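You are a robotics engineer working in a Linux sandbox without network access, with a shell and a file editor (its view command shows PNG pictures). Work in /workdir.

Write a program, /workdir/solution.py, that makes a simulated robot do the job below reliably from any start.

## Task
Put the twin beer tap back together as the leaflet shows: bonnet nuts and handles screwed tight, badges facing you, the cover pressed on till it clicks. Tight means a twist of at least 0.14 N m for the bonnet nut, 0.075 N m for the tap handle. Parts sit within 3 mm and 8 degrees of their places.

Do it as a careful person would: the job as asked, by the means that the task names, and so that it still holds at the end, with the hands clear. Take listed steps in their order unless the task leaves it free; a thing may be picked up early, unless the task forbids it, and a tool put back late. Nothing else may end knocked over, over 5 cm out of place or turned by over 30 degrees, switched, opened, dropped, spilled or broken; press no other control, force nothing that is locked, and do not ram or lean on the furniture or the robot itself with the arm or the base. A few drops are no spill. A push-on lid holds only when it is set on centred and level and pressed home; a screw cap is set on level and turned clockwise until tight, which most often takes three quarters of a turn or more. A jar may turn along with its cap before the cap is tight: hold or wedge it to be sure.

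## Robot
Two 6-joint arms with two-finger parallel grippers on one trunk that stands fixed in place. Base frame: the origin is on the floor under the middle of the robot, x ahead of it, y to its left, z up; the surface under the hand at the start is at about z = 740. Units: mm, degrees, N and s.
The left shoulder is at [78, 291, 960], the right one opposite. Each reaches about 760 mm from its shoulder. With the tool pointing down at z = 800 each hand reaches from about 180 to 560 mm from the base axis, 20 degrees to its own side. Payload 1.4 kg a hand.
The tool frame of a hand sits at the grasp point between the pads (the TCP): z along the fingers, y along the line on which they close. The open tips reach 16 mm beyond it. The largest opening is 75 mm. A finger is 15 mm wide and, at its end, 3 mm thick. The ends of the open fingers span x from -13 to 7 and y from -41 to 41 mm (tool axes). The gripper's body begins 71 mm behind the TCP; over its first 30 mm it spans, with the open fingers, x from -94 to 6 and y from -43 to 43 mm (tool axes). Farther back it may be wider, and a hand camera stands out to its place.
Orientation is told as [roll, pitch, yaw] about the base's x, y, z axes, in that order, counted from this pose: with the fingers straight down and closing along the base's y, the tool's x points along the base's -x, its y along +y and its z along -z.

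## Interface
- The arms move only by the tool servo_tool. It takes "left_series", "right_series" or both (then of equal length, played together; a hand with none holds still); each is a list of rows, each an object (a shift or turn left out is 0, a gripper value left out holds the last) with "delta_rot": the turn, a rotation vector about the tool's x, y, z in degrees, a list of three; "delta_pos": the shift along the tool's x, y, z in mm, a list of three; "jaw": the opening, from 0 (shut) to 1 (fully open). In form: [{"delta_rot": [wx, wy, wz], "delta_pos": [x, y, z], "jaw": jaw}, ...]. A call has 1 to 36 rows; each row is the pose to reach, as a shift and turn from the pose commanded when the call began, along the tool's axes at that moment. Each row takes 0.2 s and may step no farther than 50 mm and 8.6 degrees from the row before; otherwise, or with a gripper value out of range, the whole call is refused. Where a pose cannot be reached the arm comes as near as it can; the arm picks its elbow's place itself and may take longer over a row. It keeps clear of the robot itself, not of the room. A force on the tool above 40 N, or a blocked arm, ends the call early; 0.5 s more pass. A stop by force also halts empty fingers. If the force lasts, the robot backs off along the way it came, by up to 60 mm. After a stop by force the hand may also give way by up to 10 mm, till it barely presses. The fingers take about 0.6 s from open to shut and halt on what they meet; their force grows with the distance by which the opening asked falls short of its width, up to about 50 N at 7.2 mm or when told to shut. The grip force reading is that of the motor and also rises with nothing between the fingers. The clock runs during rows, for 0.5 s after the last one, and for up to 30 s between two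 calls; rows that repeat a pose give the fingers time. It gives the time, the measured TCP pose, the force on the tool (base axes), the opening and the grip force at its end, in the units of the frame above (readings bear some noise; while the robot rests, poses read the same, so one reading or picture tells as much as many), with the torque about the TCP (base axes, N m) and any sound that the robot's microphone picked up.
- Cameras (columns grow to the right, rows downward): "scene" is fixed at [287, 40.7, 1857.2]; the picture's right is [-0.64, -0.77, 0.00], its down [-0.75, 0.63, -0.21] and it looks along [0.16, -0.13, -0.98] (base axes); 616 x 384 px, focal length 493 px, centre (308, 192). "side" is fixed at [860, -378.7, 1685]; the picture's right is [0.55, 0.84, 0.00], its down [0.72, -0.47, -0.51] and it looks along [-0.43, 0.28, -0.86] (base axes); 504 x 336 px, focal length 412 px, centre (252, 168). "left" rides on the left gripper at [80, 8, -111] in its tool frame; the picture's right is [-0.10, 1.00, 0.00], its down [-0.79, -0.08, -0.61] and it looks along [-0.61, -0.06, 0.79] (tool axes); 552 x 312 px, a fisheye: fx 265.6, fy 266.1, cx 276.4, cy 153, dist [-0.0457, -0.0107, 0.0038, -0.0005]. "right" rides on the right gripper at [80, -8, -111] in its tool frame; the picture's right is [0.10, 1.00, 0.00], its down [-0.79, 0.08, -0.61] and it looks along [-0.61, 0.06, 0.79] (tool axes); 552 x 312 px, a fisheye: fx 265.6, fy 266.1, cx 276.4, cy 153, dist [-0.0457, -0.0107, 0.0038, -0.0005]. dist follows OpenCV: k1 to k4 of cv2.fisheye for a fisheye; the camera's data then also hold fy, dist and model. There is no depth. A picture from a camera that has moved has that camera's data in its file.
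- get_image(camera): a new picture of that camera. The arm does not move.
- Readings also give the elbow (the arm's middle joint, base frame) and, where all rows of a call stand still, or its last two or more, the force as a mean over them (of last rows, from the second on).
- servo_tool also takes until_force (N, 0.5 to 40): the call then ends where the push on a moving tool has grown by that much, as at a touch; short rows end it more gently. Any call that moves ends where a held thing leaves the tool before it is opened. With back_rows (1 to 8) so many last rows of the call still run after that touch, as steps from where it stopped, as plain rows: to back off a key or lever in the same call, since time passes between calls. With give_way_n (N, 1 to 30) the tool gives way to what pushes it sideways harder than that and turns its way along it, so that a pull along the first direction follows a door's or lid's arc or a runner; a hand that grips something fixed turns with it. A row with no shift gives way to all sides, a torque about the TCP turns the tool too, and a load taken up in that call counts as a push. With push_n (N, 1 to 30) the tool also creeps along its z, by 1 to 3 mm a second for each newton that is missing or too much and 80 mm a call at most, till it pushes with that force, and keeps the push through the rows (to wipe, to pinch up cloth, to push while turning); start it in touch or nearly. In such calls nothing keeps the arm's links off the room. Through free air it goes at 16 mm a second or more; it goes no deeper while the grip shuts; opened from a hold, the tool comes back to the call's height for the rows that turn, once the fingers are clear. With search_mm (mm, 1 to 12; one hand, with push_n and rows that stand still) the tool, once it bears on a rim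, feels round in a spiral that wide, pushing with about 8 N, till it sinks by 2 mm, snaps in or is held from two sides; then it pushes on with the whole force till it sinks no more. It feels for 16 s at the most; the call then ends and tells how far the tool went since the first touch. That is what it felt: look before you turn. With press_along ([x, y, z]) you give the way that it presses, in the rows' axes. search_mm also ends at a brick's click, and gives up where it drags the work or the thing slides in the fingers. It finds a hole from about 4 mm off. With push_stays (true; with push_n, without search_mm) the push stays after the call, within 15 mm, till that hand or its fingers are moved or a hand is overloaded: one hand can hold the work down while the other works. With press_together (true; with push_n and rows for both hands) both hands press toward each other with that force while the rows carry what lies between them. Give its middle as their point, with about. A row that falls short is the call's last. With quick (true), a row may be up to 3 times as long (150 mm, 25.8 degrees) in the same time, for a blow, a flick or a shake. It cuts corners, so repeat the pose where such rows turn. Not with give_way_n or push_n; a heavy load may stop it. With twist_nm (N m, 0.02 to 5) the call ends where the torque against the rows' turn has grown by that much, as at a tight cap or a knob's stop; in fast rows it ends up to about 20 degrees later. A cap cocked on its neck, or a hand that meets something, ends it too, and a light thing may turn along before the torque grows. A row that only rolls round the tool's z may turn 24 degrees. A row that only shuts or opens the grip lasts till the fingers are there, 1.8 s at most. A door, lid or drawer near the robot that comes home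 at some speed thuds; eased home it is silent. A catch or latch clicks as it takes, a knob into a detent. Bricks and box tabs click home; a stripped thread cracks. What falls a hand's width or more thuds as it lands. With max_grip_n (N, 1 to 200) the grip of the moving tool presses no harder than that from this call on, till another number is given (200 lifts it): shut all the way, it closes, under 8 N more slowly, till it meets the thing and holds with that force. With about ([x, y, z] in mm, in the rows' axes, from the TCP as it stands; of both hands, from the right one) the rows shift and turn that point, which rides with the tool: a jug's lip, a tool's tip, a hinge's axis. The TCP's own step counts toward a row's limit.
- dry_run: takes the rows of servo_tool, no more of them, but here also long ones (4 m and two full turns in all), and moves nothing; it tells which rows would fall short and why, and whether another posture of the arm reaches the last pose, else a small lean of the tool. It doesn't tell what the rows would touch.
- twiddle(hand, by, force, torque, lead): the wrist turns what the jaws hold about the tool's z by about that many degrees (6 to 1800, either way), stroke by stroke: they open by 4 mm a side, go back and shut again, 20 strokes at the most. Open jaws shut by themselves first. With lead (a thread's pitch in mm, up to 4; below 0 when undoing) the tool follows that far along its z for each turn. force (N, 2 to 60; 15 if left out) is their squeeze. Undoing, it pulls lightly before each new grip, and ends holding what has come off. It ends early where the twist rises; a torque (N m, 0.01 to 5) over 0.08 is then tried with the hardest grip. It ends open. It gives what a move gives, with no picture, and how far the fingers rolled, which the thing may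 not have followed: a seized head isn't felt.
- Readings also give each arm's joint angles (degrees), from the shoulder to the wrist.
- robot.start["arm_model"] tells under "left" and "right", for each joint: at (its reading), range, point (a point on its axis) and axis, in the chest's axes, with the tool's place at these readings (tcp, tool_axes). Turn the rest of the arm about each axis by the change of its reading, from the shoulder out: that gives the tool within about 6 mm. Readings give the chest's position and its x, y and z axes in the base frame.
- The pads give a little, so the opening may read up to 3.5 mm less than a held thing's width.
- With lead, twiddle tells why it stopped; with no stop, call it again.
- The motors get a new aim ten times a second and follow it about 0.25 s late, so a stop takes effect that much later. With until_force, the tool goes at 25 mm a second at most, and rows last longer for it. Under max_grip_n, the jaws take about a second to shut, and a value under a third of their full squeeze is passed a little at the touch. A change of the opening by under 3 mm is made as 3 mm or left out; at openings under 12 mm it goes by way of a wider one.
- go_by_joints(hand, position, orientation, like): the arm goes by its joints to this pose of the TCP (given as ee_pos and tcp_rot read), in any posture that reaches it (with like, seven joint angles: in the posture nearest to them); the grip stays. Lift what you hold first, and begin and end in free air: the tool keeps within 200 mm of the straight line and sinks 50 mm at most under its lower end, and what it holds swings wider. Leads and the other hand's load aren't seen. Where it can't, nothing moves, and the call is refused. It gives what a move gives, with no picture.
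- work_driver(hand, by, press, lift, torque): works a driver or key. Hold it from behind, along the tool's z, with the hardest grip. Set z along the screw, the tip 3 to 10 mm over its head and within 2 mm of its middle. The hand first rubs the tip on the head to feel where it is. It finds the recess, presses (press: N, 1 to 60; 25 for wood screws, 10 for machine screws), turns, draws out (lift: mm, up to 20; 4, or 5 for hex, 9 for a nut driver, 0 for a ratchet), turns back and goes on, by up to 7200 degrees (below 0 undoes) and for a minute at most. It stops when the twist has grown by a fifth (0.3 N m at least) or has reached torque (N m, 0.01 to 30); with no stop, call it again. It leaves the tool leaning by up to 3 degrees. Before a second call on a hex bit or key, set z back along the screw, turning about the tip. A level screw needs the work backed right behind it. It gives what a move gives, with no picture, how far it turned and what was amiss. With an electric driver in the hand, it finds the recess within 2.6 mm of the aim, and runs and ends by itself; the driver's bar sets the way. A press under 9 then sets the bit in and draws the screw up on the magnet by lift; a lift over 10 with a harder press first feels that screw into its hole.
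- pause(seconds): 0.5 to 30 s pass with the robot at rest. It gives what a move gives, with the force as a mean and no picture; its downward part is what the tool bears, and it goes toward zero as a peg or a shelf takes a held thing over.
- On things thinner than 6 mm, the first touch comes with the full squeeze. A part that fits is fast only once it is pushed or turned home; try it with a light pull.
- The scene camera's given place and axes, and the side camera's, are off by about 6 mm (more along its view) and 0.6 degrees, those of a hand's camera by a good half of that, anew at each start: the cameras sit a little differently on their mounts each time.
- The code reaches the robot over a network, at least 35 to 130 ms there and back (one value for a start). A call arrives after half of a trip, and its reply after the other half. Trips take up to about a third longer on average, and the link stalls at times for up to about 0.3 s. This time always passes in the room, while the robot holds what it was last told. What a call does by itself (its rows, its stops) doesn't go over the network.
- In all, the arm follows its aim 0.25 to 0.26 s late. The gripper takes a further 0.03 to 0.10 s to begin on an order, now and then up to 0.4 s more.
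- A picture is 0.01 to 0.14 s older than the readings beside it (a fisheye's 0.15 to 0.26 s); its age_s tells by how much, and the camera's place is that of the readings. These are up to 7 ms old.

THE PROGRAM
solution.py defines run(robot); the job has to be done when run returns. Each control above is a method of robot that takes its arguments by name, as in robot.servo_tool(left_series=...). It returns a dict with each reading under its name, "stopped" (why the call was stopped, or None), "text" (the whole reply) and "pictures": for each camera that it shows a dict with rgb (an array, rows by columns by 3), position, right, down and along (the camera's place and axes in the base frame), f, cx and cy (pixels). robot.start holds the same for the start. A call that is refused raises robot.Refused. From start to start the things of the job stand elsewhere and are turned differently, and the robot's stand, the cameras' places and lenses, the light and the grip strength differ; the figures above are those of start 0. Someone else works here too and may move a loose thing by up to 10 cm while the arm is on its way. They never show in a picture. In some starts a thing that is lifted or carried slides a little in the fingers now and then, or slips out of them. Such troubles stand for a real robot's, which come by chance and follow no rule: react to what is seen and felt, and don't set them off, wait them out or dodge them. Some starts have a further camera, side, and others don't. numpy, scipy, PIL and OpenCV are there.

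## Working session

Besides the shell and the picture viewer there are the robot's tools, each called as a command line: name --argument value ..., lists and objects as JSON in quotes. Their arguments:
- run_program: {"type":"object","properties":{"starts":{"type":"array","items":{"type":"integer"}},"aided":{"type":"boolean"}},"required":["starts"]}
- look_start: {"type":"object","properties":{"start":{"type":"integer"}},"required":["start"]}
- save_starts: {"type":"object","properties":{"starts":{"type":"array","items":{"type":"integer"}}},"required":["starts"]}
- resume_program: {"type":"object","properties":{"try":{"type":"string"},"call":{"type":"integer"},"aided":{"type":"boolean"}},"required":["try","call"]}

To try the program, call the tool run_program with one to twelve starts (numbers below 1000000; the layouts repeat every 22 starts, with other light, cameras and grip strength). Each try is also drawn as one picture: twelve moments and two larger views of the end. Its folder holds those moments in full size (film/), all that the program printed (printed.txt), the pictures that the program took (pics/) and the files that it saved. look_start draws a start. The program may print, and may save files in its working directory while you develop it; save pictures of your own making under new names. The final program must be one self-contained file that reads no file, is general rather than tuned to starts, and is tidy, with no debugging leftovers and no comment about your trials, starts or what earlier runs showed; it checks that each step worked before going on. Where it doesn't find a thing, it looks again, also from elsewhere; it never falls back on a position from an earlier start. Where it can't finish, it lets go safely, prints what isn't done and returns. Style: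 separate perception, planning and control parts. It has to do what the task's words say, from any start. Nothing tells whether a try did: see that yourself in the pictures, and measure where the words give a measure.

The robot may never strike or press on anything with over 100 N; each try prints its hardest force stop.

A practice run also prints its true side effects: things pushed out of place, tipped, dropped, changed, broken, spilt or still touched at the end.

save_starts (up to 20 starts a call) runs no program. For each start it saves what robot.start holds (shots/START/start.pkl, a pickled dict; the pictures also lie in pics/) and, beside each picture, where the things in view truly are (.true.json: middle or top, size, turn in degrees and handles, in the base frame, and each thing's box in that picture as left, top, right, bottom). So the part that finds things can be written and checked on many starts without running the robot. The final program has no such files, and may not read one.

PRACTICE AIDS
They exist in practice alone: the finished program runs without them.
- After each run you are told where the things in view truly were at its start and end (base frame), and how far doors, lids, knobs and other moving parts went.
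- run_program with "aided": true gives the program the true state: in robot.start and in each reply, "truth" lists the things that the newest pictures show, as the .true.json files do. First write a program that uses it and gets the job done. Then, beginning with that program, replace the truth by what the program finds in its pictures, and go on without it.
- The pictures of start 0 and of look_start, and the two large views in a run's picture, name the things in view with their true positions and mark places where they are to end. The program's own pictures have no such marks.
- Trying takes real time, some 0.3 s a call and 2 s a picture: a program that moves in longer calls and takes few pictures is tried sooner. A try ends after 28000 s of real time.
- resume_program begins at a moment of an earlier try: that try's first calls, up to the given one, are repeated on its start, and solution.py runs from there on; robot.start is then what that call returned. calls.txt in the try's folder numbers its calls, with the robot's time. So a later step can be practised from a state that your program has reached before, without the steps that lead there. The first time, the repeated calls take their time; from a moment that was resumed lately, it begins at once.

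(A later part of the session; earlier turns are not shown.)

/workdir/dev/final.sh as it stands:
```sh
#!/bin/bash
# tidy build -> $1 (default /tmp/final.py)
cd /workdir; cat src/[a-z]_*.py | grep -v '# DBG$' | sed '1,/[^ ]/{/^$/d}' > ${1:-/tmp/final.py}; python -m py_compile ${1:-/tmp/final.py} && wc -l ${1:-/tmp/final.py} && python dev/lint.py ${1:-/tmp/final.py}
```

```bash
cd /workdir; ls src dev | head -80; wc -l src/*
```

```text
dev:
__pycache__
arm0.py
build.sh
bundle.py
cal_out.pkl
cam.py
col.py
dbg.py
e1.py
ed.py
final.sh
final_v1.py
final_v2.py
final_v3.py
fing.pkl
fing.py
fing2.py
fit0.py
fitkin.py
fits.py
go.sh
kin.py
lib.py
lint.py
log.sh
meas.pkl
mkres.sh
pics.py
plan.sh
py
raw.py
show.py
state.pkl
step.sh
study.py
study2.py
sum.sh
t1.py
t10.py
t11.py
t12.py
t13.py
t14.py
t15.py
t16.py
t17.py
t18.py
t19.py
t2.py
t20.py
t21.py
t22.py
t23.py
t24.py
t25.py
t26.py
t27.py
t28.py
t29.py
t3.py
t30.py
t31.py
t32.py
t33.py
t34.py
t35.py
t36.py
t37.py
t38.py
t39.py
t4.py
t40.py
t41.py
t42.py
t43.py
t44.py
t45.py
t5.py
t6.py
   339 src/a_geometry.py
   160 src/b_models.py
   263 src/c_fit.py
   440 src/d_survey.py
   266 src/e_parts.py
   168 src/m_paths.py
   385 src/n_grasps.py
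   188 src/p_arm.py
   234 src/q_cell.py
   292 src/r_carry.py
   130 src/s_fasten.py
   183 src/t_job.py
    21 src/z_run.py
  3069 total
```

```bash
cd /workdir; cat src/n_grasps.py
```

```text
# ----------------------------------------------------------------------------
# Planning: grasps
# ----------------------------------------------------------------------------

TIP_PINCH, DEEP_PINCH = np.array([1.5, 0.0, 11.8]), np.array([-1.0, 0.0, 8.0])
SHUT_TIPS = np.array([(x, y, FINGER_TIP) for x in (-4, 6) for y in (-3.3, 3.3)])


class Grasp:
    """The tool's pose in a part's frame, the width that the fingers meet, and how much worse than the best it is.

    The part's points `centred` come to lie midway between the fingers as they close.
    """

    def __init__(self, height, R, width, cost=0.0, pinch=TIP_PINCH, centred=((0, 0, -10), (0, 0, 10))):
        self.pose, self.width, self.cost = Pose((0, 0, height), R) @ Pose(-pinch), width, cost
        self.centred = np.array(centred) + UP * height


def grasps_of(kind, step=10):
    leans = np.arange(-130.0, 131, step)
    if kind is HANDLE:
        return [Grasp(height, leaning(0, lean), width, cost)
                for height, width, cost in ((11, 17, 0.0), (32, 18, 0.6), (50, 20.5, 0.9)) for lean in leans if abs(lean) > 45]
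    if kind is LEVER:
        return [Grasp(52, leaning(spin, lean), 8, lean / 60, DEEP_PINCH)
                for spin in range(0, 180, 10) for lean in range(0, 71, 10)]
    if kind is BADGE:
        rims = [Grasp(42, rx(roll) @ leaning(0, lean), 50, abs(roll) / 90 + abs(lean) / 90, DEEP_PINCH, (4 * EX, -4 * EX))
                for roll in range(-60, 61, 10) for lean in range(-10, 91, 10)]
        faces = [Grasp(42, rx(roll) @ leaning(spin, 0), 8, 0.6 + abs(roll) / 120, DEEP_PINCH, (9 * EY, -9 * EY, 9 * UP))
                 for roll in range(-90, 91, 10) for spin in (90, -90)]
        return rims + faces
    if kind is COVER:
        return [Grasp(9.3 if abs(lean) < 105 else 4.7, leaning(0, lean), 2 * kind.radius, abs(lean) / 60) for lean in leans]
    height, pinch = {SEAT_RING: 11, FRICTION_RING: 8.3, NUT: 21}[kind], DEEP_PINCH if kind is NUT else TIP_PINCH
    return [Grasp(height, leaning(0, lean), 2 * kind.radius, abs(lean) / 60, pinch) for lean in leans]


def spare_grasps_of(kind):
    """More grasps, good enough to move a part to a better spot: closer together, and also by its two ends."""
    if kind is HANDLE:
        return [Grasp(height, leaning(0, lean), 2 * kind.radius_at(height), abs(height - 50) / 60)
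                for height in range(10, 80, 8) for lean in range(-145, 146, 5) if abs(lean) > 30]
    ends = [Grasp(kind.height / 2, rx(turn) @ TOOL_DOWN, kind.height, 0.0, TIP_PINCH + 0.4 * kind.radius * UP, 10 * circle(3))
            for turn in (90, -90)]
    return ends + grasps_of(kind, 5)


def symmetries_of(kind, flips, step):
    """The changes of a part's pose that leave it as it is."""
    spins = [Pose(R=rz(spin)) for spin in range(0, 360, 360 if kind is BADGE else 180 if kind is LEVER else step)]
    return spins + [Pose((0, 0, kind.height), rx(180)) @ spin for spin in spins if kind.either_way and flips]


GRASPS = {kind: grasps_of(kind) for kind in LOOSE_KINDS + (LEVER, BADGE)}
HAND_CORNERS = np.array([(86, 0, -119), (-85, 45, -80), (-85, -45, -80), (0, 50, -75), (0, -50, -75), (-CRANK, 0, -HAND)])


def line_through(legs):
    """Some offsets along a way, closer together at its start."""
    shares = (0, 0.15, 0.35, 0.6, 1) if len(legs) == 1 else (0.5, 1)
    return [start + share * (end - start) for start, end in zip([0 * UP] + legs, legs) for share in shares]


class WaysOut:
    """The ways, each a list of offsets, on which a part can leave its place: straight up, or sideways first."""

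    SHIFTS = np.concatenate([circle(12) * length for length in (20, 45, 80)])

    def __init__(self, part, room, rise, lying):
        self.part, self.room, self.rise, self.lying, self.known = part, room, rise, lying, {}

    def gap(self, offset):
        return self.room.solids.distance(self.part.surface + offset).min()

    def free(self, legs):
        key = np.round(legs).tobytes()
            need = min(self.gap(3 * UP), 2.0) - 0.5
            lifted = (offset for offset in line_through(legs) if offset[2] > 3)
            self.known[key] = self.gap(legs[-1]) > 5 and all(self.gap(offset) > need for offset in lifted)

    def toward(self, back, access):
        """Some ways with their costs, the best first. The last resort is the way by which the fingers came."""
        if not self.lying or self.free([self.rise * UP]):
            yield [self.rise * UP], 0.0
        if self.lying:
            if self.free([access]):
                yield [access], 0.5
            shifts = self.SHIFTS[np.argsort(np.linalg.norm(self.SHIFTS, axis=1) / 40 - 3 * unit(self.SHIFTS) @ back)]
            ways = ([lift * UP, shift + (lift + 0.1 * norm(shift)) * UP, shift + self.rise * UP]
                    for shift in shifts for lift in (4, 12))
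            yield from ((legs, 1.0) for legs in itertools.islice(filter(self.free, ways), 5))
            yield [access], 6.0


class Hold:
    """A hand at a part: the tool's pose, its way in with open fingers, its way out with the part, and how awkward it all is."""

    def __init__(self, side, grasp, tool, access, opening, legs, cost):
        self.side, self.grasp, self.tool, self.access, self.opening = side, grasp, tool, access, opening
        self.legs, self.rise, self.cost = legs, legs[-1][2], cost


class Reach:
    """Rates the poses of one hand in a room."""

    def __init__(self, survey, side, room):
        self.survey, self.side, self.room, self.palm = survey, side, room, palm_balls(side)

    def arm_gap(self, tool, joints):
        """The room round the arm and the palm, with the other arm parked."""
        balls = np.concatenate([placed(self.palm, tool), link_balls(joints, self.side)[1]])
        return min(self.room.gap(balls), arms_gaps(balls, parked_balls(opposite(self.side))).min())

    def posture(self, tool):
        """How awkward the arm is with the tool like this, leaving the fingers aside; infinite if it cannot be."""
        joints = self.survey.joints_for(self.side, tool)
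        margin = self.survey.joint_room(self.side, joints)
        if margin < 4:
            return np.inf
        gap = self.arm_gap(tool, joints)
        if gap < 6:
            return np.inf
        setbacks = sum(side == self.side and norm(tool.p - other.p) < 30 and (tool.R * other.R).sum() > 2.93
                       for side, other in self.room.setbacks)
        return 5 / margin + 6 / gap + ((joints[4] - 90) / 70) ** 2 + (joints[5] / 130) ** 2 + 0.7 * setbacks ** 2

    def finger_gap(self, tool, opening):
        return self.room.gap(placed(finger_balls(opening), tool))

    def along(self, tool, legs, opening):
        """How awkward the arm gets when the tool goes by these offsets; infinite if something is in the way."""
        line = [tool.shifted(offset) for offset in line_through(legs)]
        if any(self.finger_gap(pose, opening + 2) < min(0.8 + norm(pose.p - tool.p) / 10, 5) for pose in line):
            return np.inf
        return max(self.posture(line[-1]), self.posture(line[-2]))

    def blind(self, grasp, tool, offset):
        """Whether something stands between the hand's camera, this far from the grasp, and the foot of the part."""
        eye, foot = tool((80, 8 * sign_of(self.side), -111)) + offset, (tool @ grasp.pose.inv).p
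        return self.room.solids.hide([foot + 45 * unit(eye - foot)], eye, shrink=-9.0)[0]

    def way_in(self, grasp, tool, length, slanting):
        """The offset from which open fingers come to a grasp without brushing the part, their opening, and the cost."""
        ways = [UP] + [unit(lift * UP - tool.axis) for lift in (0.4, 0.0) if slanting and tool.axis[2] < -0.2]
        for extra, way in zip((0.0, 0.5, 0.8), ways):
            sidelong = way @ tool.R[:, 1] if grasp.width else 0.0
            access = length * unit(way - sidelong * tool.R[:, 1] - abs(sidelong) * tool.axis)
            for opening, price in ((grasp.width + 14, 0.0), (grasp.width + 6, 1.0)) if grasp.width else ((0, 0.0),):
                cost = self.along(tool, [access], opening)
                if cost < np.inf:
                    return access, opening, cost, extra + price + 2 * self.blind(grasp, tool, 0.35 * access)
        return None

    def hold(self, grasp, tool, ways, tilt=0.0):
        """The best Hold with this grasp, with room to tilt the part by so much; None if there is none."""
        cost = self.posture(tool)
        if tilt:
            cost = max(cost, self.posture(tool.shifted(10 * UP).turned(rotation(-1.3 * tilt * tool.R[:, 1]))))
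        way_in = cost < np.inf and self.way_in(grasp, tool, ways.rise, ways.lying)
        if not way_in:
            return None
        access, opening, cost_in, extra = way_in
        for legs, price in ways.toward(-tool.axis, access) if grasp.width else [([access], 0.0)]:
            cost_out = cost_in if norm(legs[0] - access) < 2 else self.along(tool, legs, grasp.width)
            if cost_out < np.inf:
                return Hold(self.side, grasp, tool, access, opening, legs, max(cost, cost_in, cost_out) + extra + price)
        return None

    def holds(self, part, grasps, rise, lying, tilt=0.0, step=10):
        """For each of the grasps that works on this part, lying or to be placed, the best Hold."""
        frames, found = [part.pose @ symmetry for symmetry in symmetries_of(part.kind, lying, step)], {}
        places, turns = np.array([frame.p for frame in frames]), np.array([frame.R for frame in frames])
        ways = WaysOut(part, self.room, rise, lying and not part.guided)
        for grasp in grasps:
            corners = places[:, None] + grasp.pose(HAND_CORNERS) @ turns.transpose(0, 2, 1)
            wrist = np.linalg.norm(corners[:, -1] - shoulder(self.side), axis=1)
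            likely = np.flatnonzero((corners[..., 2].min(1) > TABLE + 22) & (wrist < 605))
            rated = sorted((self.posture(frames[k] @ grasp.pose), k) for k in likely)
            options = (self.hold(grasp, frames[k] @ grasp.pose, ways, tilt) for cost, k in rated if cost < np.inf)
            options = list(itertools.islice(filter(None, options), 4))
            if options:
                found[grasp] = min(options, key=cost_of)
        return found

    def leeway(self, tool):
        """By how much the arm, with its fingers shut, keeps within all its limits; negative if it does not."""
        joints = self.survey.joints_for(self.side, tool)
        return min(self.arm_gap(tool, joints) - 6, 2 * (self.survey.joint_room(self.side, joints) - 4),
                   2 * (self.finger_gap(tool, 2) - 1))

    def touches(self, part):
        """Holds with the shut fingertips on top of a part, the best ones first."""
        kind, random = part.kind, np.random.default_rng(len(self.room.setbacks))
        top = 1 / max(abs(part.pose.axis[2]) / (kind.height / 2), norm(part.pose.axis[:2]) / kind.radius_at(kind.height / 2))

        flat = 0.4 * kind.radius * (abs(part.pose.axis[2]) > 0.95)

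        def grasp_with(turn, lean, roll, x, y):
            R = leaning(heading(part.middle - shoulder(self.side)) + turn, lean) @ rz(roll)
            lowness, spot = np.exp(-SHUT_TIPS @ R[2] / 1.5), np.r_[flat * np.sin(np.radians([x, y])), top]
            return Grasp(kind.height / 2, part.pose.R.T @ R, 0, pinch=lowness @ SHUT_TIPS / lowness.sum() - spot @ R)

        tries, rated = random.uniform([-90, -10, -160, -90, -90], [90, 75, 160, 90, 90], (1500, 5)), []
        for spread in (12, 8, 5, 3, 2, 0):
            rated += [(self.leeway(part.pose @ grasp_with(*angles).pose), angles) for angles in tries]
            rated.sort(key=first, reverse=True)
            tries = np.repeat([angles for _, angles in rated[:30]], 10, 0) + random.normal(0, spread, (300, 5)) * [1, 1, 1, 4, 4]
        grasps, ways = [grasp_with(*angles) for leeway, angles in rated[::4] if leeway > 0], WaysOut(part, self.room, 45, True)
        holds = list(filter(None, (self.hold(grasp, part.pose @ grasp.pose, ways) for grasp in grasps)))
        for hold in holds:
            hold.cost += 8 / max(self.finger_gap(hold.tool.shifted(-2 * UP), 2), 0.5)
        return sorted(holds, key=cost_of)

    def rake(self, touch, part, way):
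        """Like this touch, but with the fingertips behind a part that is to go this way; None if there is no room."""
        behind = (touch.tool(SHUT_TIPS) @ way).max() - (part.surface @ way).min() + 1
        grasp = copy(touch.grasp)
        grasp.pose = part.pose.inv @ touch.tool.shifted(-behind * way)
        hold = self.hold(grasp, part.pose @ grasp.pose, WaysOut(part, self.room, 45, True))
        return hold if hold and self.finger_gap(hold.tool.shifted(-5 * UP), 2) > 0.5 else None

    def drag_end(self, pick, end):
        """The Hold at the end of a drag, during which the tool may swing a little to spare the arm; None if there is none."""
        level = end.pose @ pick.grasp.pose
        pivot = unit(cross(pick.tool.axis, level.p - pick.tool.p))
        for turn in (0, 7, 14):
            tool = level.turned(rotation(turn * pivot), level(SHUT_TIPS.mean(0)))
            line = (pick.tool.toward(tool, share) for share in (1, 0.75, 0.5, 0.25))
            if all(self.posture(pose) < np.inf and self.finger_gap(pose, 2) > 0.8 for pose in line):
                return self.hold(pick.grasp, tool, WaysOut(end, self.room, 45, True))
        return None

    def from_above(self, place, pinch, width, sweep):
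        """The cost and pose of the best tool that has its point `pinch` at a place and can turn to and fro about it."""
        options = [(np.inf, None)]
        for lean, turn in itertools.product(range(0, 61, 5), range(-60, 61, 15)):
            tool = Pose(place, leaning(heading(place - shoulder(self.side)) + turn, lean)) @ Pose(-pinch)
            poses = [tool.turned(rz(a), place) for a in np.linspace(sweep / 2, -sweep / 2, 5 if sweep else 1)]
            cost = lean / 40
            for pose in poses + [poses[0].shifted(45 * UP)]:
                if cost < min(options, key=first)[0]:
                    cost = max(cost, lean / 40 + self.posture(pose)) if self.finger_gap(pose, width) > 0.8 else np.inf
            options.append((cost, tool))
        return min(options, key=first)


# ----------------------------------------------------------------------------
# Planning: routes of a part
# ----------------------------------------------------------------------------

class Route:
    """One move of a part, from one Hold to another. It is to "fit", to "rest" on the table, or to "drag" there."""

    def __init__(self, cost=np.inf, pick=None, place=None, purpose="fit"):
        self.cost, self.pick, self.place, self.purpose = cost, pick, place, purpose


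def cost_of(option):
    return option.cost


def cheapest(routes):
    return min(routes, key=cost_of, default=Route())


def pairs(picks, places, purpose):
    """The routes with those grasps that work at both ends."""
    return [Route(pick.cost + places[grasp].cost + grasp.cost * (purpose == "fit"), pick, places[grasp], purpose)
            for grasp, pick in picks.items() if grasp in places]


class Routes:
    """The ways to bring one part to its seat."""

    EASY, DEAD_END = 3.0, 12.0

    def __init__(self, survey, sides, room, part, side):
        self.survey, self.room, self.part, self.kind = survey, room, part, part.kind
        self.reaches = [Reach(survey, hand, room) for hand in sides]
        seat = Part(part.kind, survey.pose("tap") @ seat_of(part.kind, side))
        rise = ENTRY_HEIGHTS[part.kind] - SEAT_HEIGHTS[part.kind]
        self.lift = max(45, rise + 15) if part.guided else 45
        self.fitting = [reach.holds(seat, GRASPS[part.kind], rise + 15, False, ENTRY_TILTS.get(part.kind, 0.0))
                        for reach in self.reaches]

    def best(self, may_rest):
        """The part's next move: to its seat if that is easy, else to a spot from which it is easier."""
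        direct = self.to_seat(self.part)
        if self.kind not in LOOSE_KINDS or direct.cost < (self.EASY if may_rest else np.inf):
            return direct
        route = self.to_table(GRASPS[self.kind], direct.cost - 1) if direct.cost < np.inf else self.aside()
        return route if route.cost < np.inf else direct

    def aside(self):
        """The best route, by whatever means, to a better spot on the table."""
        route = self.to_table(GRASPS[self.kind], np.inf)
        if route.cost == np.inf:
            route = self.to_table(spare_grasps_of(self.kind), np.inf, step=5)
        return route if route.cost < np.inf else self.by_dragging()

    def to_seat(self, part):
        return cheapest(route for reach, places in zip(self.reaches, self.fitting)
                        for route in pairs(reach.holds(part, places, self.lift, True), places, "fit"))

    def to_table(self, grasps, limit, step=10):
        """The best route to a free spot, and an attitude, from which the way to the seat costs less than `limit`."""
        routes = []
        for reach in self.reaches:
            picks = reach.holds(self.part, grasps, self.lift, True, step=step).values()
            picks = {pick.grasp: pick for pick in sorted(picks, key=lambda pick: pick.cost + pick.grasp.cost * (step < 10))[:30]}
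            for rank, spot in enumerate(free_spots(self.survey, self.room, self.kind, reach.side, 3) if picks else ()):
                for rest in rest_choices(self.part, spot):
                    route = cheapest(pairs(picks, reach.holds(rest, picks, 35, False), "rest"))
                    routes.append((route.cost + 0.3 * rank, route, rest))
        best = Route()
        for cost, route, rest in sorted(routes, key=first):
            if cost + 0.8 < best.cost:
                onward = min(self.to_seat(rest).cost, self.DEAD_END)
                route.cost = cost + 1.5 * onward if onward < limit else np.inf
                best = cheapest([best, route])
        return best

    def after_drag(self, shift):
        """The part after it was dragged by this much, and the cost of that; infinite if it would run into something."""
        part, solids = self.part, self.room.solids
        surface = part.surface + 1.5 * UP
        least = min(0.0, solids.distance(surface).min() - 0.5)
        blocked = [min(solids.distance(surface + share * shift + aside).min() for share in np.linspace(0.2, 1, 8)) < least
                   for aside in np.outer([0, -4, 4], cross(UP, unit(shift)))]
        floor = self.survey.ground(np.array([part.middle, part.middle + shift]))
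        end = Part(self.kind, part.pose.shifted(shift + (floor[1] - floor[0]) * UP))
        if blocked[0]:
            return end, np.inf
        holds = [hold for reach in self.reaches for hold in reach.holds(end, GRASPS[self.kind], 45, True).values()]
        distance = min(norm(end.middle - shoulder(reach.side)) for reach in self.reaches)
        tried = sum(hand is None and norm(pose.p - end.pose.p) < 25 for hand, pose in self.room.setbacks)
        grasping = min((hold.cost for hold in holds), default=self.DEAD_END + distance / 50)
        return end, grasping + norm(shift) / 100 + 1.5 * any(blocked) + tried

    def by_dragging(self):
        """The best route on which the fingertips drag the part to where it can be grasped, or else toward the hand.

        They slip off a short part that lies on its side, so such a one is rather raked along from behind.
        """
        part, lying = self.part, 45 < self.part.tilt < 135
        short = lying and self.kind is not HANDLE
        routes, touches = [], [reach.touches(part)[:80] for reach in self.reaches]
        for shift in np.concatenate([circle(count) * length for count, length in ((12, 25), (12, 45), (24, 75), (12, 110))]):
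            end, cost = self.after_drag(shift)
            rolling = lying * norm(cross(unit(shift), part.pose.axis))
            for reach, on_top in zip(self.reaches, touches) if cost < np.inf else ():
                rakes = filter(None, (reach.rake(touch, part, unit(shift)) for touch in on_top if short))
                for picks, slipping in ((rakes, 0.5 * rolling), (on_top, 2 * rolling + 3 * short)):
                    drags = ((pick, place) for pick in picks for place in [reach.drag_end(pick, end)] if place)
                    routes += [Route(max(pick.cost, place.cost) + cost + slipping, pick, place, "drag")
                               for pick, place in itertools.islice(drags, 1)]
        return cheapest(routes)


def free_spots(survey, room, kind, hand, count=4):
    """Points on the bare table, with room round them, where this hand works at ease."""
    points = survey.bare[survey.bare[:, 0] > 265]
    gaps = room.solids.distance(points + 3 * UP) - kind.height / 2
    offsets = points[:, :2] - shoulder(hand)[:2]
    costs = np.abs(np.linalg.norm(offsets, axis=1) - 370) / 100 + np.abs(points[:, 1]) / 600 + 60 / np.maximum(gaps, 1)
    costs[gaps < 25] = np.inf
    spots = []
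    while len(spots) < count and costs.min(initial=np.inf) < np.inf:
        spots.append(points[np.argmin(costs)])
        costs[np.linalg.norm(points - spots[-1], axis=1) < 70] = np.inf
    return spots


def rest_choices(part, spot):
    """The part standing at a spot, lying there in any direction, or, if it is so now, upside down."""
    kind = part.kind
    lying = [Part(kind, Pose(spot + kind.radius * UP - R[:, 2] * kind.height / 2, R)) for R in frames_along(circle(12))]
    standing, upside_down = Part(kind, Pose(spot)), part.tilt > 135
    return [standing] * (kind is not HANDLE) + lying * (kind is not COVER or upside_down) + [standing.flipped()] * upside_down
```

```bash
cd /workdir; cat src/p_arm.py
```

```text
# ----------------------------------------------------------------------------
# Control: one arm
# ----------------------------------------------------------------------------

class Trouble(Exception):
    """A step did not work out."""


class Astray(Trouble):
    """The part that was let go over its seat is not on it."""


class Hopeless(Trouble):
    """Another try would not help."""


class Arm:
    """Moves one arm to true poses, by way of the survey's estimate of its errors."""

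    STIFFNESS = np.array([320.0, 320.0, 320.0, 18.0, 17.0, 17.0])
    OUT_OF_REACH = "out of reach"
    STRETCHED = 45.0  # With its elbow at less than this angle the arm is slow to come to rest, which its readings hide.

    def __init__(self, robot, side, survey):
        self.robot, self.side, self.survey, self.clicks, self.restless = robot, side, survey, 0, False
        self.read(robot.start)
        self.aim = self.reading
        self.load, self.lag = np.zeros((0, 4)), np.zeros(6)
        self.mount = survey.mounts[side] = self.reading.inv @ Picture(side, robot.get_image(camera=side)["pictures"][side]).given

    def read(self, reply):
        roll, pitch, yaw = reply[self.side + "_tcp_rot"]
        self.reply = reply
        self.reading = Pose(reply[self.side + "_ee_pos"], rz(yaw) @ ry(pitch) @ rx(roll) @ TOOL_DOWN)
        self.joints = inverse(self.reading, self.side)
        self.width = float(reply[self.side + "_grip_width"])
        self.force = np.array(reply[self.side + "_ft_force"], float)  # DBG
        self.torque = np.array(reply[self.side + "_ft_torque"], float)
        self.clicks += sum("snap" in line or "click" in line for line in reply["text"].splitlines() if "heard" in line)
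        self.survey.moved(self.side, self.joints)

    @property
    def pose(self):
        return self.survey.tool(self.side, self.joints)

    def hand(self, width):
        """Balls round the hand and its load, in the tool frame."""
        return np.concatenate([finger_balls(width), self.load, palm_balls(self.side)])

    def body(self):
        """Balls round the arm, the hand and its load."""
        joints = self.joints
        hand = placed(self.hand(self.width), self.survey.tool(self.side, joints))
        return np.concatenate([hand, link_balls(joints, self.side)[1], upper_arm_balls(joints, self.side)])

    def send(self, aims, opening=None, **options):
        """Runs through poses as the arm reads them; tells why it stopped early, if it did."""
        count = math.ceil(max(norm(aims[0].p - self.aim.p) / 45, norm(turn_of(aims[0].R @ self.aim.R.T)) / 8))
        aims = [self.aim.toward(aims[0], k / count) for k in range(1, count)] + list(aims)
        rows = [{"delta_pos": self.aim.inv(aim.p).tolist(), "delta_rot": turn_of(self.aim.R.T @ aim.R).tolist()}
                for aim in aims]
        if opening is not None:
            rows[0]["jaw"] = min(1.0, opening / 75.0)
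        self.restless |= min(self.joints[2], inverse(aims[-1], self.side)[2]) < self.STRETCHED
        try:
            self.read(self.robot.servo_tool(**{self.side + "_series": rows}, **options))
        except self.robot.Refused as refusal:
            raise Trouble("a move of the %s hand was refused (%s)" % (self.side, refusal)) from refusal
        stopped = self.reply["stopped"] or (self.OUT_OF_REACH if self.OUT_OF_REACH in self.reply["text"] else None)
        self.aim, self.lag = (self.reading, np.zeros(6)) if stopped else (aims[-1], self.lag)
        trace(self, aims, opening, options)  # DBG
        return stopped

    def plan(self, goal, room, width):
        """The poses, one for each row, of a free way to where the joints read `goal`."""
        hand, palm = self.hand(width), len(palm_balls(self.side))

        def gaps_at(joints):
            """The room round the fingers and their load, round the rest of the arm, and over the parts on the table."""
            balls = np.concatenate([placed(hand, self.survey.tool(self.side, joints)), link_balls(joints, self.side)[1]])
            gaps, fingers = room.gaps(balls), len(hand) - palm
            return np.array([gaps[:fingers].min(), gaps[fingers:].min(),
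                             (balls[:, 2] - balls[:, 3]).min() - TABLE - NUT.height + 10])

        for margin, count in ((22, 40), (18, 120), (9, 40)):
            corners = find_path(self.joints, goal, gaps_at, self.side, margin, count)
            if corners:
                margin < 22 and dbg("NARROW", margin)  # DBG
                return rows_along(corners, self.side)
        raise Trouble("there is no free way for the %s hand" % self.side)

    def travel(self, goal, room, opening=None):
        """Goes through free air to the pose where the joints read `goal`."""
        for _ in range(3):
            aims = self.plan(goal, room, max(self.width, opening or 0))
            aims += aims[-1:] * (5 if goal[2] < self.STRETCHED else 1)
            stopped = next(filter(None, (self.send(aims[k:k + 36], opening) for k in range(0, len(aims), 36))), None)
            if stopped != self.OUT_OF_REACH:
                break
            self.settle()
        if stopped:
            raise Trouble("the %s hand was stopped on its way" % self.side)
        self.settle()

    def settle(self):
        """Measures the joints' lag in free air. More than is natural means that a stop has shifted the robot's own aim."""
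        if norm(self.reading.p - self.aim.p) > 7 or norm(turn_of(self.reading.R @ self.aim.R.T)) > 2.5:
            dbg("RESYNC", self.reading.p - self.aim.p)  # DBG
            self.aim = self.reading
        self.lag = self.measured_lag()

    def reaches(self, pose):
        return joint_room(self.survey.joints_for(self.side, pose)) > 0

    def joints_for(self, pose):
        joints = self.survey.joints_for(self.side, pose)
        if joint_room(joints) < -1:
            raise Trouble("the %s hand cannot reach that far" % self.side)
        return joints

    def aim_for(self, pose, push=None, point=None):
        """What to command so that the tool has this pose and, as its joints give, pushes so at a point."""
        joints = self.joints_for(pose)
        if push is not None:
            levers = jacobian(joints, self.side, pose.inv(point))[:3] * math.degrees(1e-3)
            joints = joints + np.degrees(levers.T @ push / self.STIFFNESS)
        return forward(joints - self.lag, self.side)

    def glide(self, pose, step=12.0, opening=None, **options):
        """Goes to a pose in a straight line, by `step` millimetres a row."""
        goal = self.aim_for(pose)
        count = max(norm(goal.p - self.aim.p) / step, norm(turn_of(goal.R @ self.aim.R.T)) / 6, 1)
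        count = min(math.ceil(count), 35)
        aims = [self.aim.toward(goal, (k + 1) / count) for k in range(count)]
        return self.send(aims + [goal], opening, **options)

    def withdraw(self, start, offset):
        """Glides to this offset from a pose, or as far that way as the arm reaches."""
        poses = (start.shifted(share * offset) for share in np.linspace(1, 0, 11))
        for pose in itertools.islice(filter(self.reaches, poses), 1):
            self.glide(pose)

    def measured_lag(self):
        return self.joints - inverse(self.aim, self.side)

    def move(self, pose, within=2.0, step=12.0):
        """Glides to a pose through free air and makes up for what the joints lag behind."""
        lag, miss = self.lag, np.zeros(3)
        for _ in range(3):
            stopped, before, miss = self.glide(pose, step), miss, self.pose.p - pose.p
            if stopped or norm(miss) > 6 and miss @ before > 0.7 * before @ before > 25:
                self.lag = lag
                self.glide(self.pose)
                raise Trouble("the %s hand met something" % self.side)
            self.lag = self.lag + (self.measured_lag() - self.lag) * (1.0 if norm(miss) > 5 and miss @ before >= 0 else 0.5)
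            if norm(miss) < within:
                break

    def grip(self, opening, force=200):
        self.send([self.aim] * 2, opening, max_grip_n=force)

    def back_off(self):
        """Lets go of whatever the fingers squeeze, and lifts a low hand a little."""
        self.load = np.zeros((0, 4))
        if self.reply[self.side + "_finger_force"] > 5:
            self.grip(self.width + 12)
        if self.pose.p[2] < TABLE + 235:
            self.withdraw(self.pose, 25 * UP)
            self.settle()

    def picture(self):
        """A picture of the hand's camera, taken at rest, in which the fingers are marked as hiding what lies behind them."""
        picture = None
        for _ in range(6):
            earlier, picture = picture, Picture(self.side, self.robot.get_image(camera=self.side)["pictures"][self.side])
            self.restless = self.restless and (earlier is None or picture.differs_from(earlier))
            if not self.restless and norm(picture.given.p - self.reading(self.mount.p)) < 2:
                break
            earlier and dbg("CREEP", self.restless, norm(picture.given.p - self.reading(self.mount.p)))  # DBG
            self.read(self.robot.pause(seconds=0.5))
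        picture.joints, picture.width = self.joints, self.width
        self.survey.place(picture)
        for hull in finger_hulls(self.width):
            picture.cover(picture.tool(hull), 3)
        picture.cover(picture.tool(grid(np.linspace(-94, 8, 5), np.linspace(-60, 60, 9), -62)), 3)
        return picture
```

```bash
cd /workdir; dev/final.sh /workdir/solution.py; ls -d */ | head; ls -d tries/111* 2>/dev/null; f=$(find . -maxdepth 3 -type d -name "111_*" | head -1); echo $f; head -70 $f/printed.txt | cut -c1-260; cat dev/plan.sh; cat dev/x_res.py
```

```text
3027 /workdir/solution.py
unused globals []
unused attributes []
unknown attributes ['Refused', 'as_rotvec', 'equations', 'from_matrix', 'get_image', 'pause', 'servo_tool', 'start']
unused local edges ['_eye']
long lines []
__pycache__/
dev/
pics/
runs/
shots/
src/
start0/
v/
./runs/111_start161
#!/bin/bash
# plan.sh out : offline planner over all layouts
cd /workdir; (dev/py t25.py 0 2 4 6 8 10 12 14 16 18 20 > /tmp/p_a.txt 2>&1 &  dev/py t25.py 1 3 5 7 9 11 13 15 17 19 21 > /tmp/p_b.txt 2>&1; wait)
cat /tmp/p_a.txt /tmp/p_b.txt | sed -E 's/\([0-9]+s\)//g; s/ [0-9]+s / /' | sort -n > $1


def run(robot):
    robot = Counted(robot)
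    J = Job(Cell(robot))
    C = J.cell
    C.look_round()
    while J.steps[0] != (FRICTION_RING, "right"):
        step = J.steps.pop(0)
        C.survey.mount(*step)
        if step in C.racked:
            C.parts.remove(C.racked[step])
    J.fit(*J.steps[0])
```

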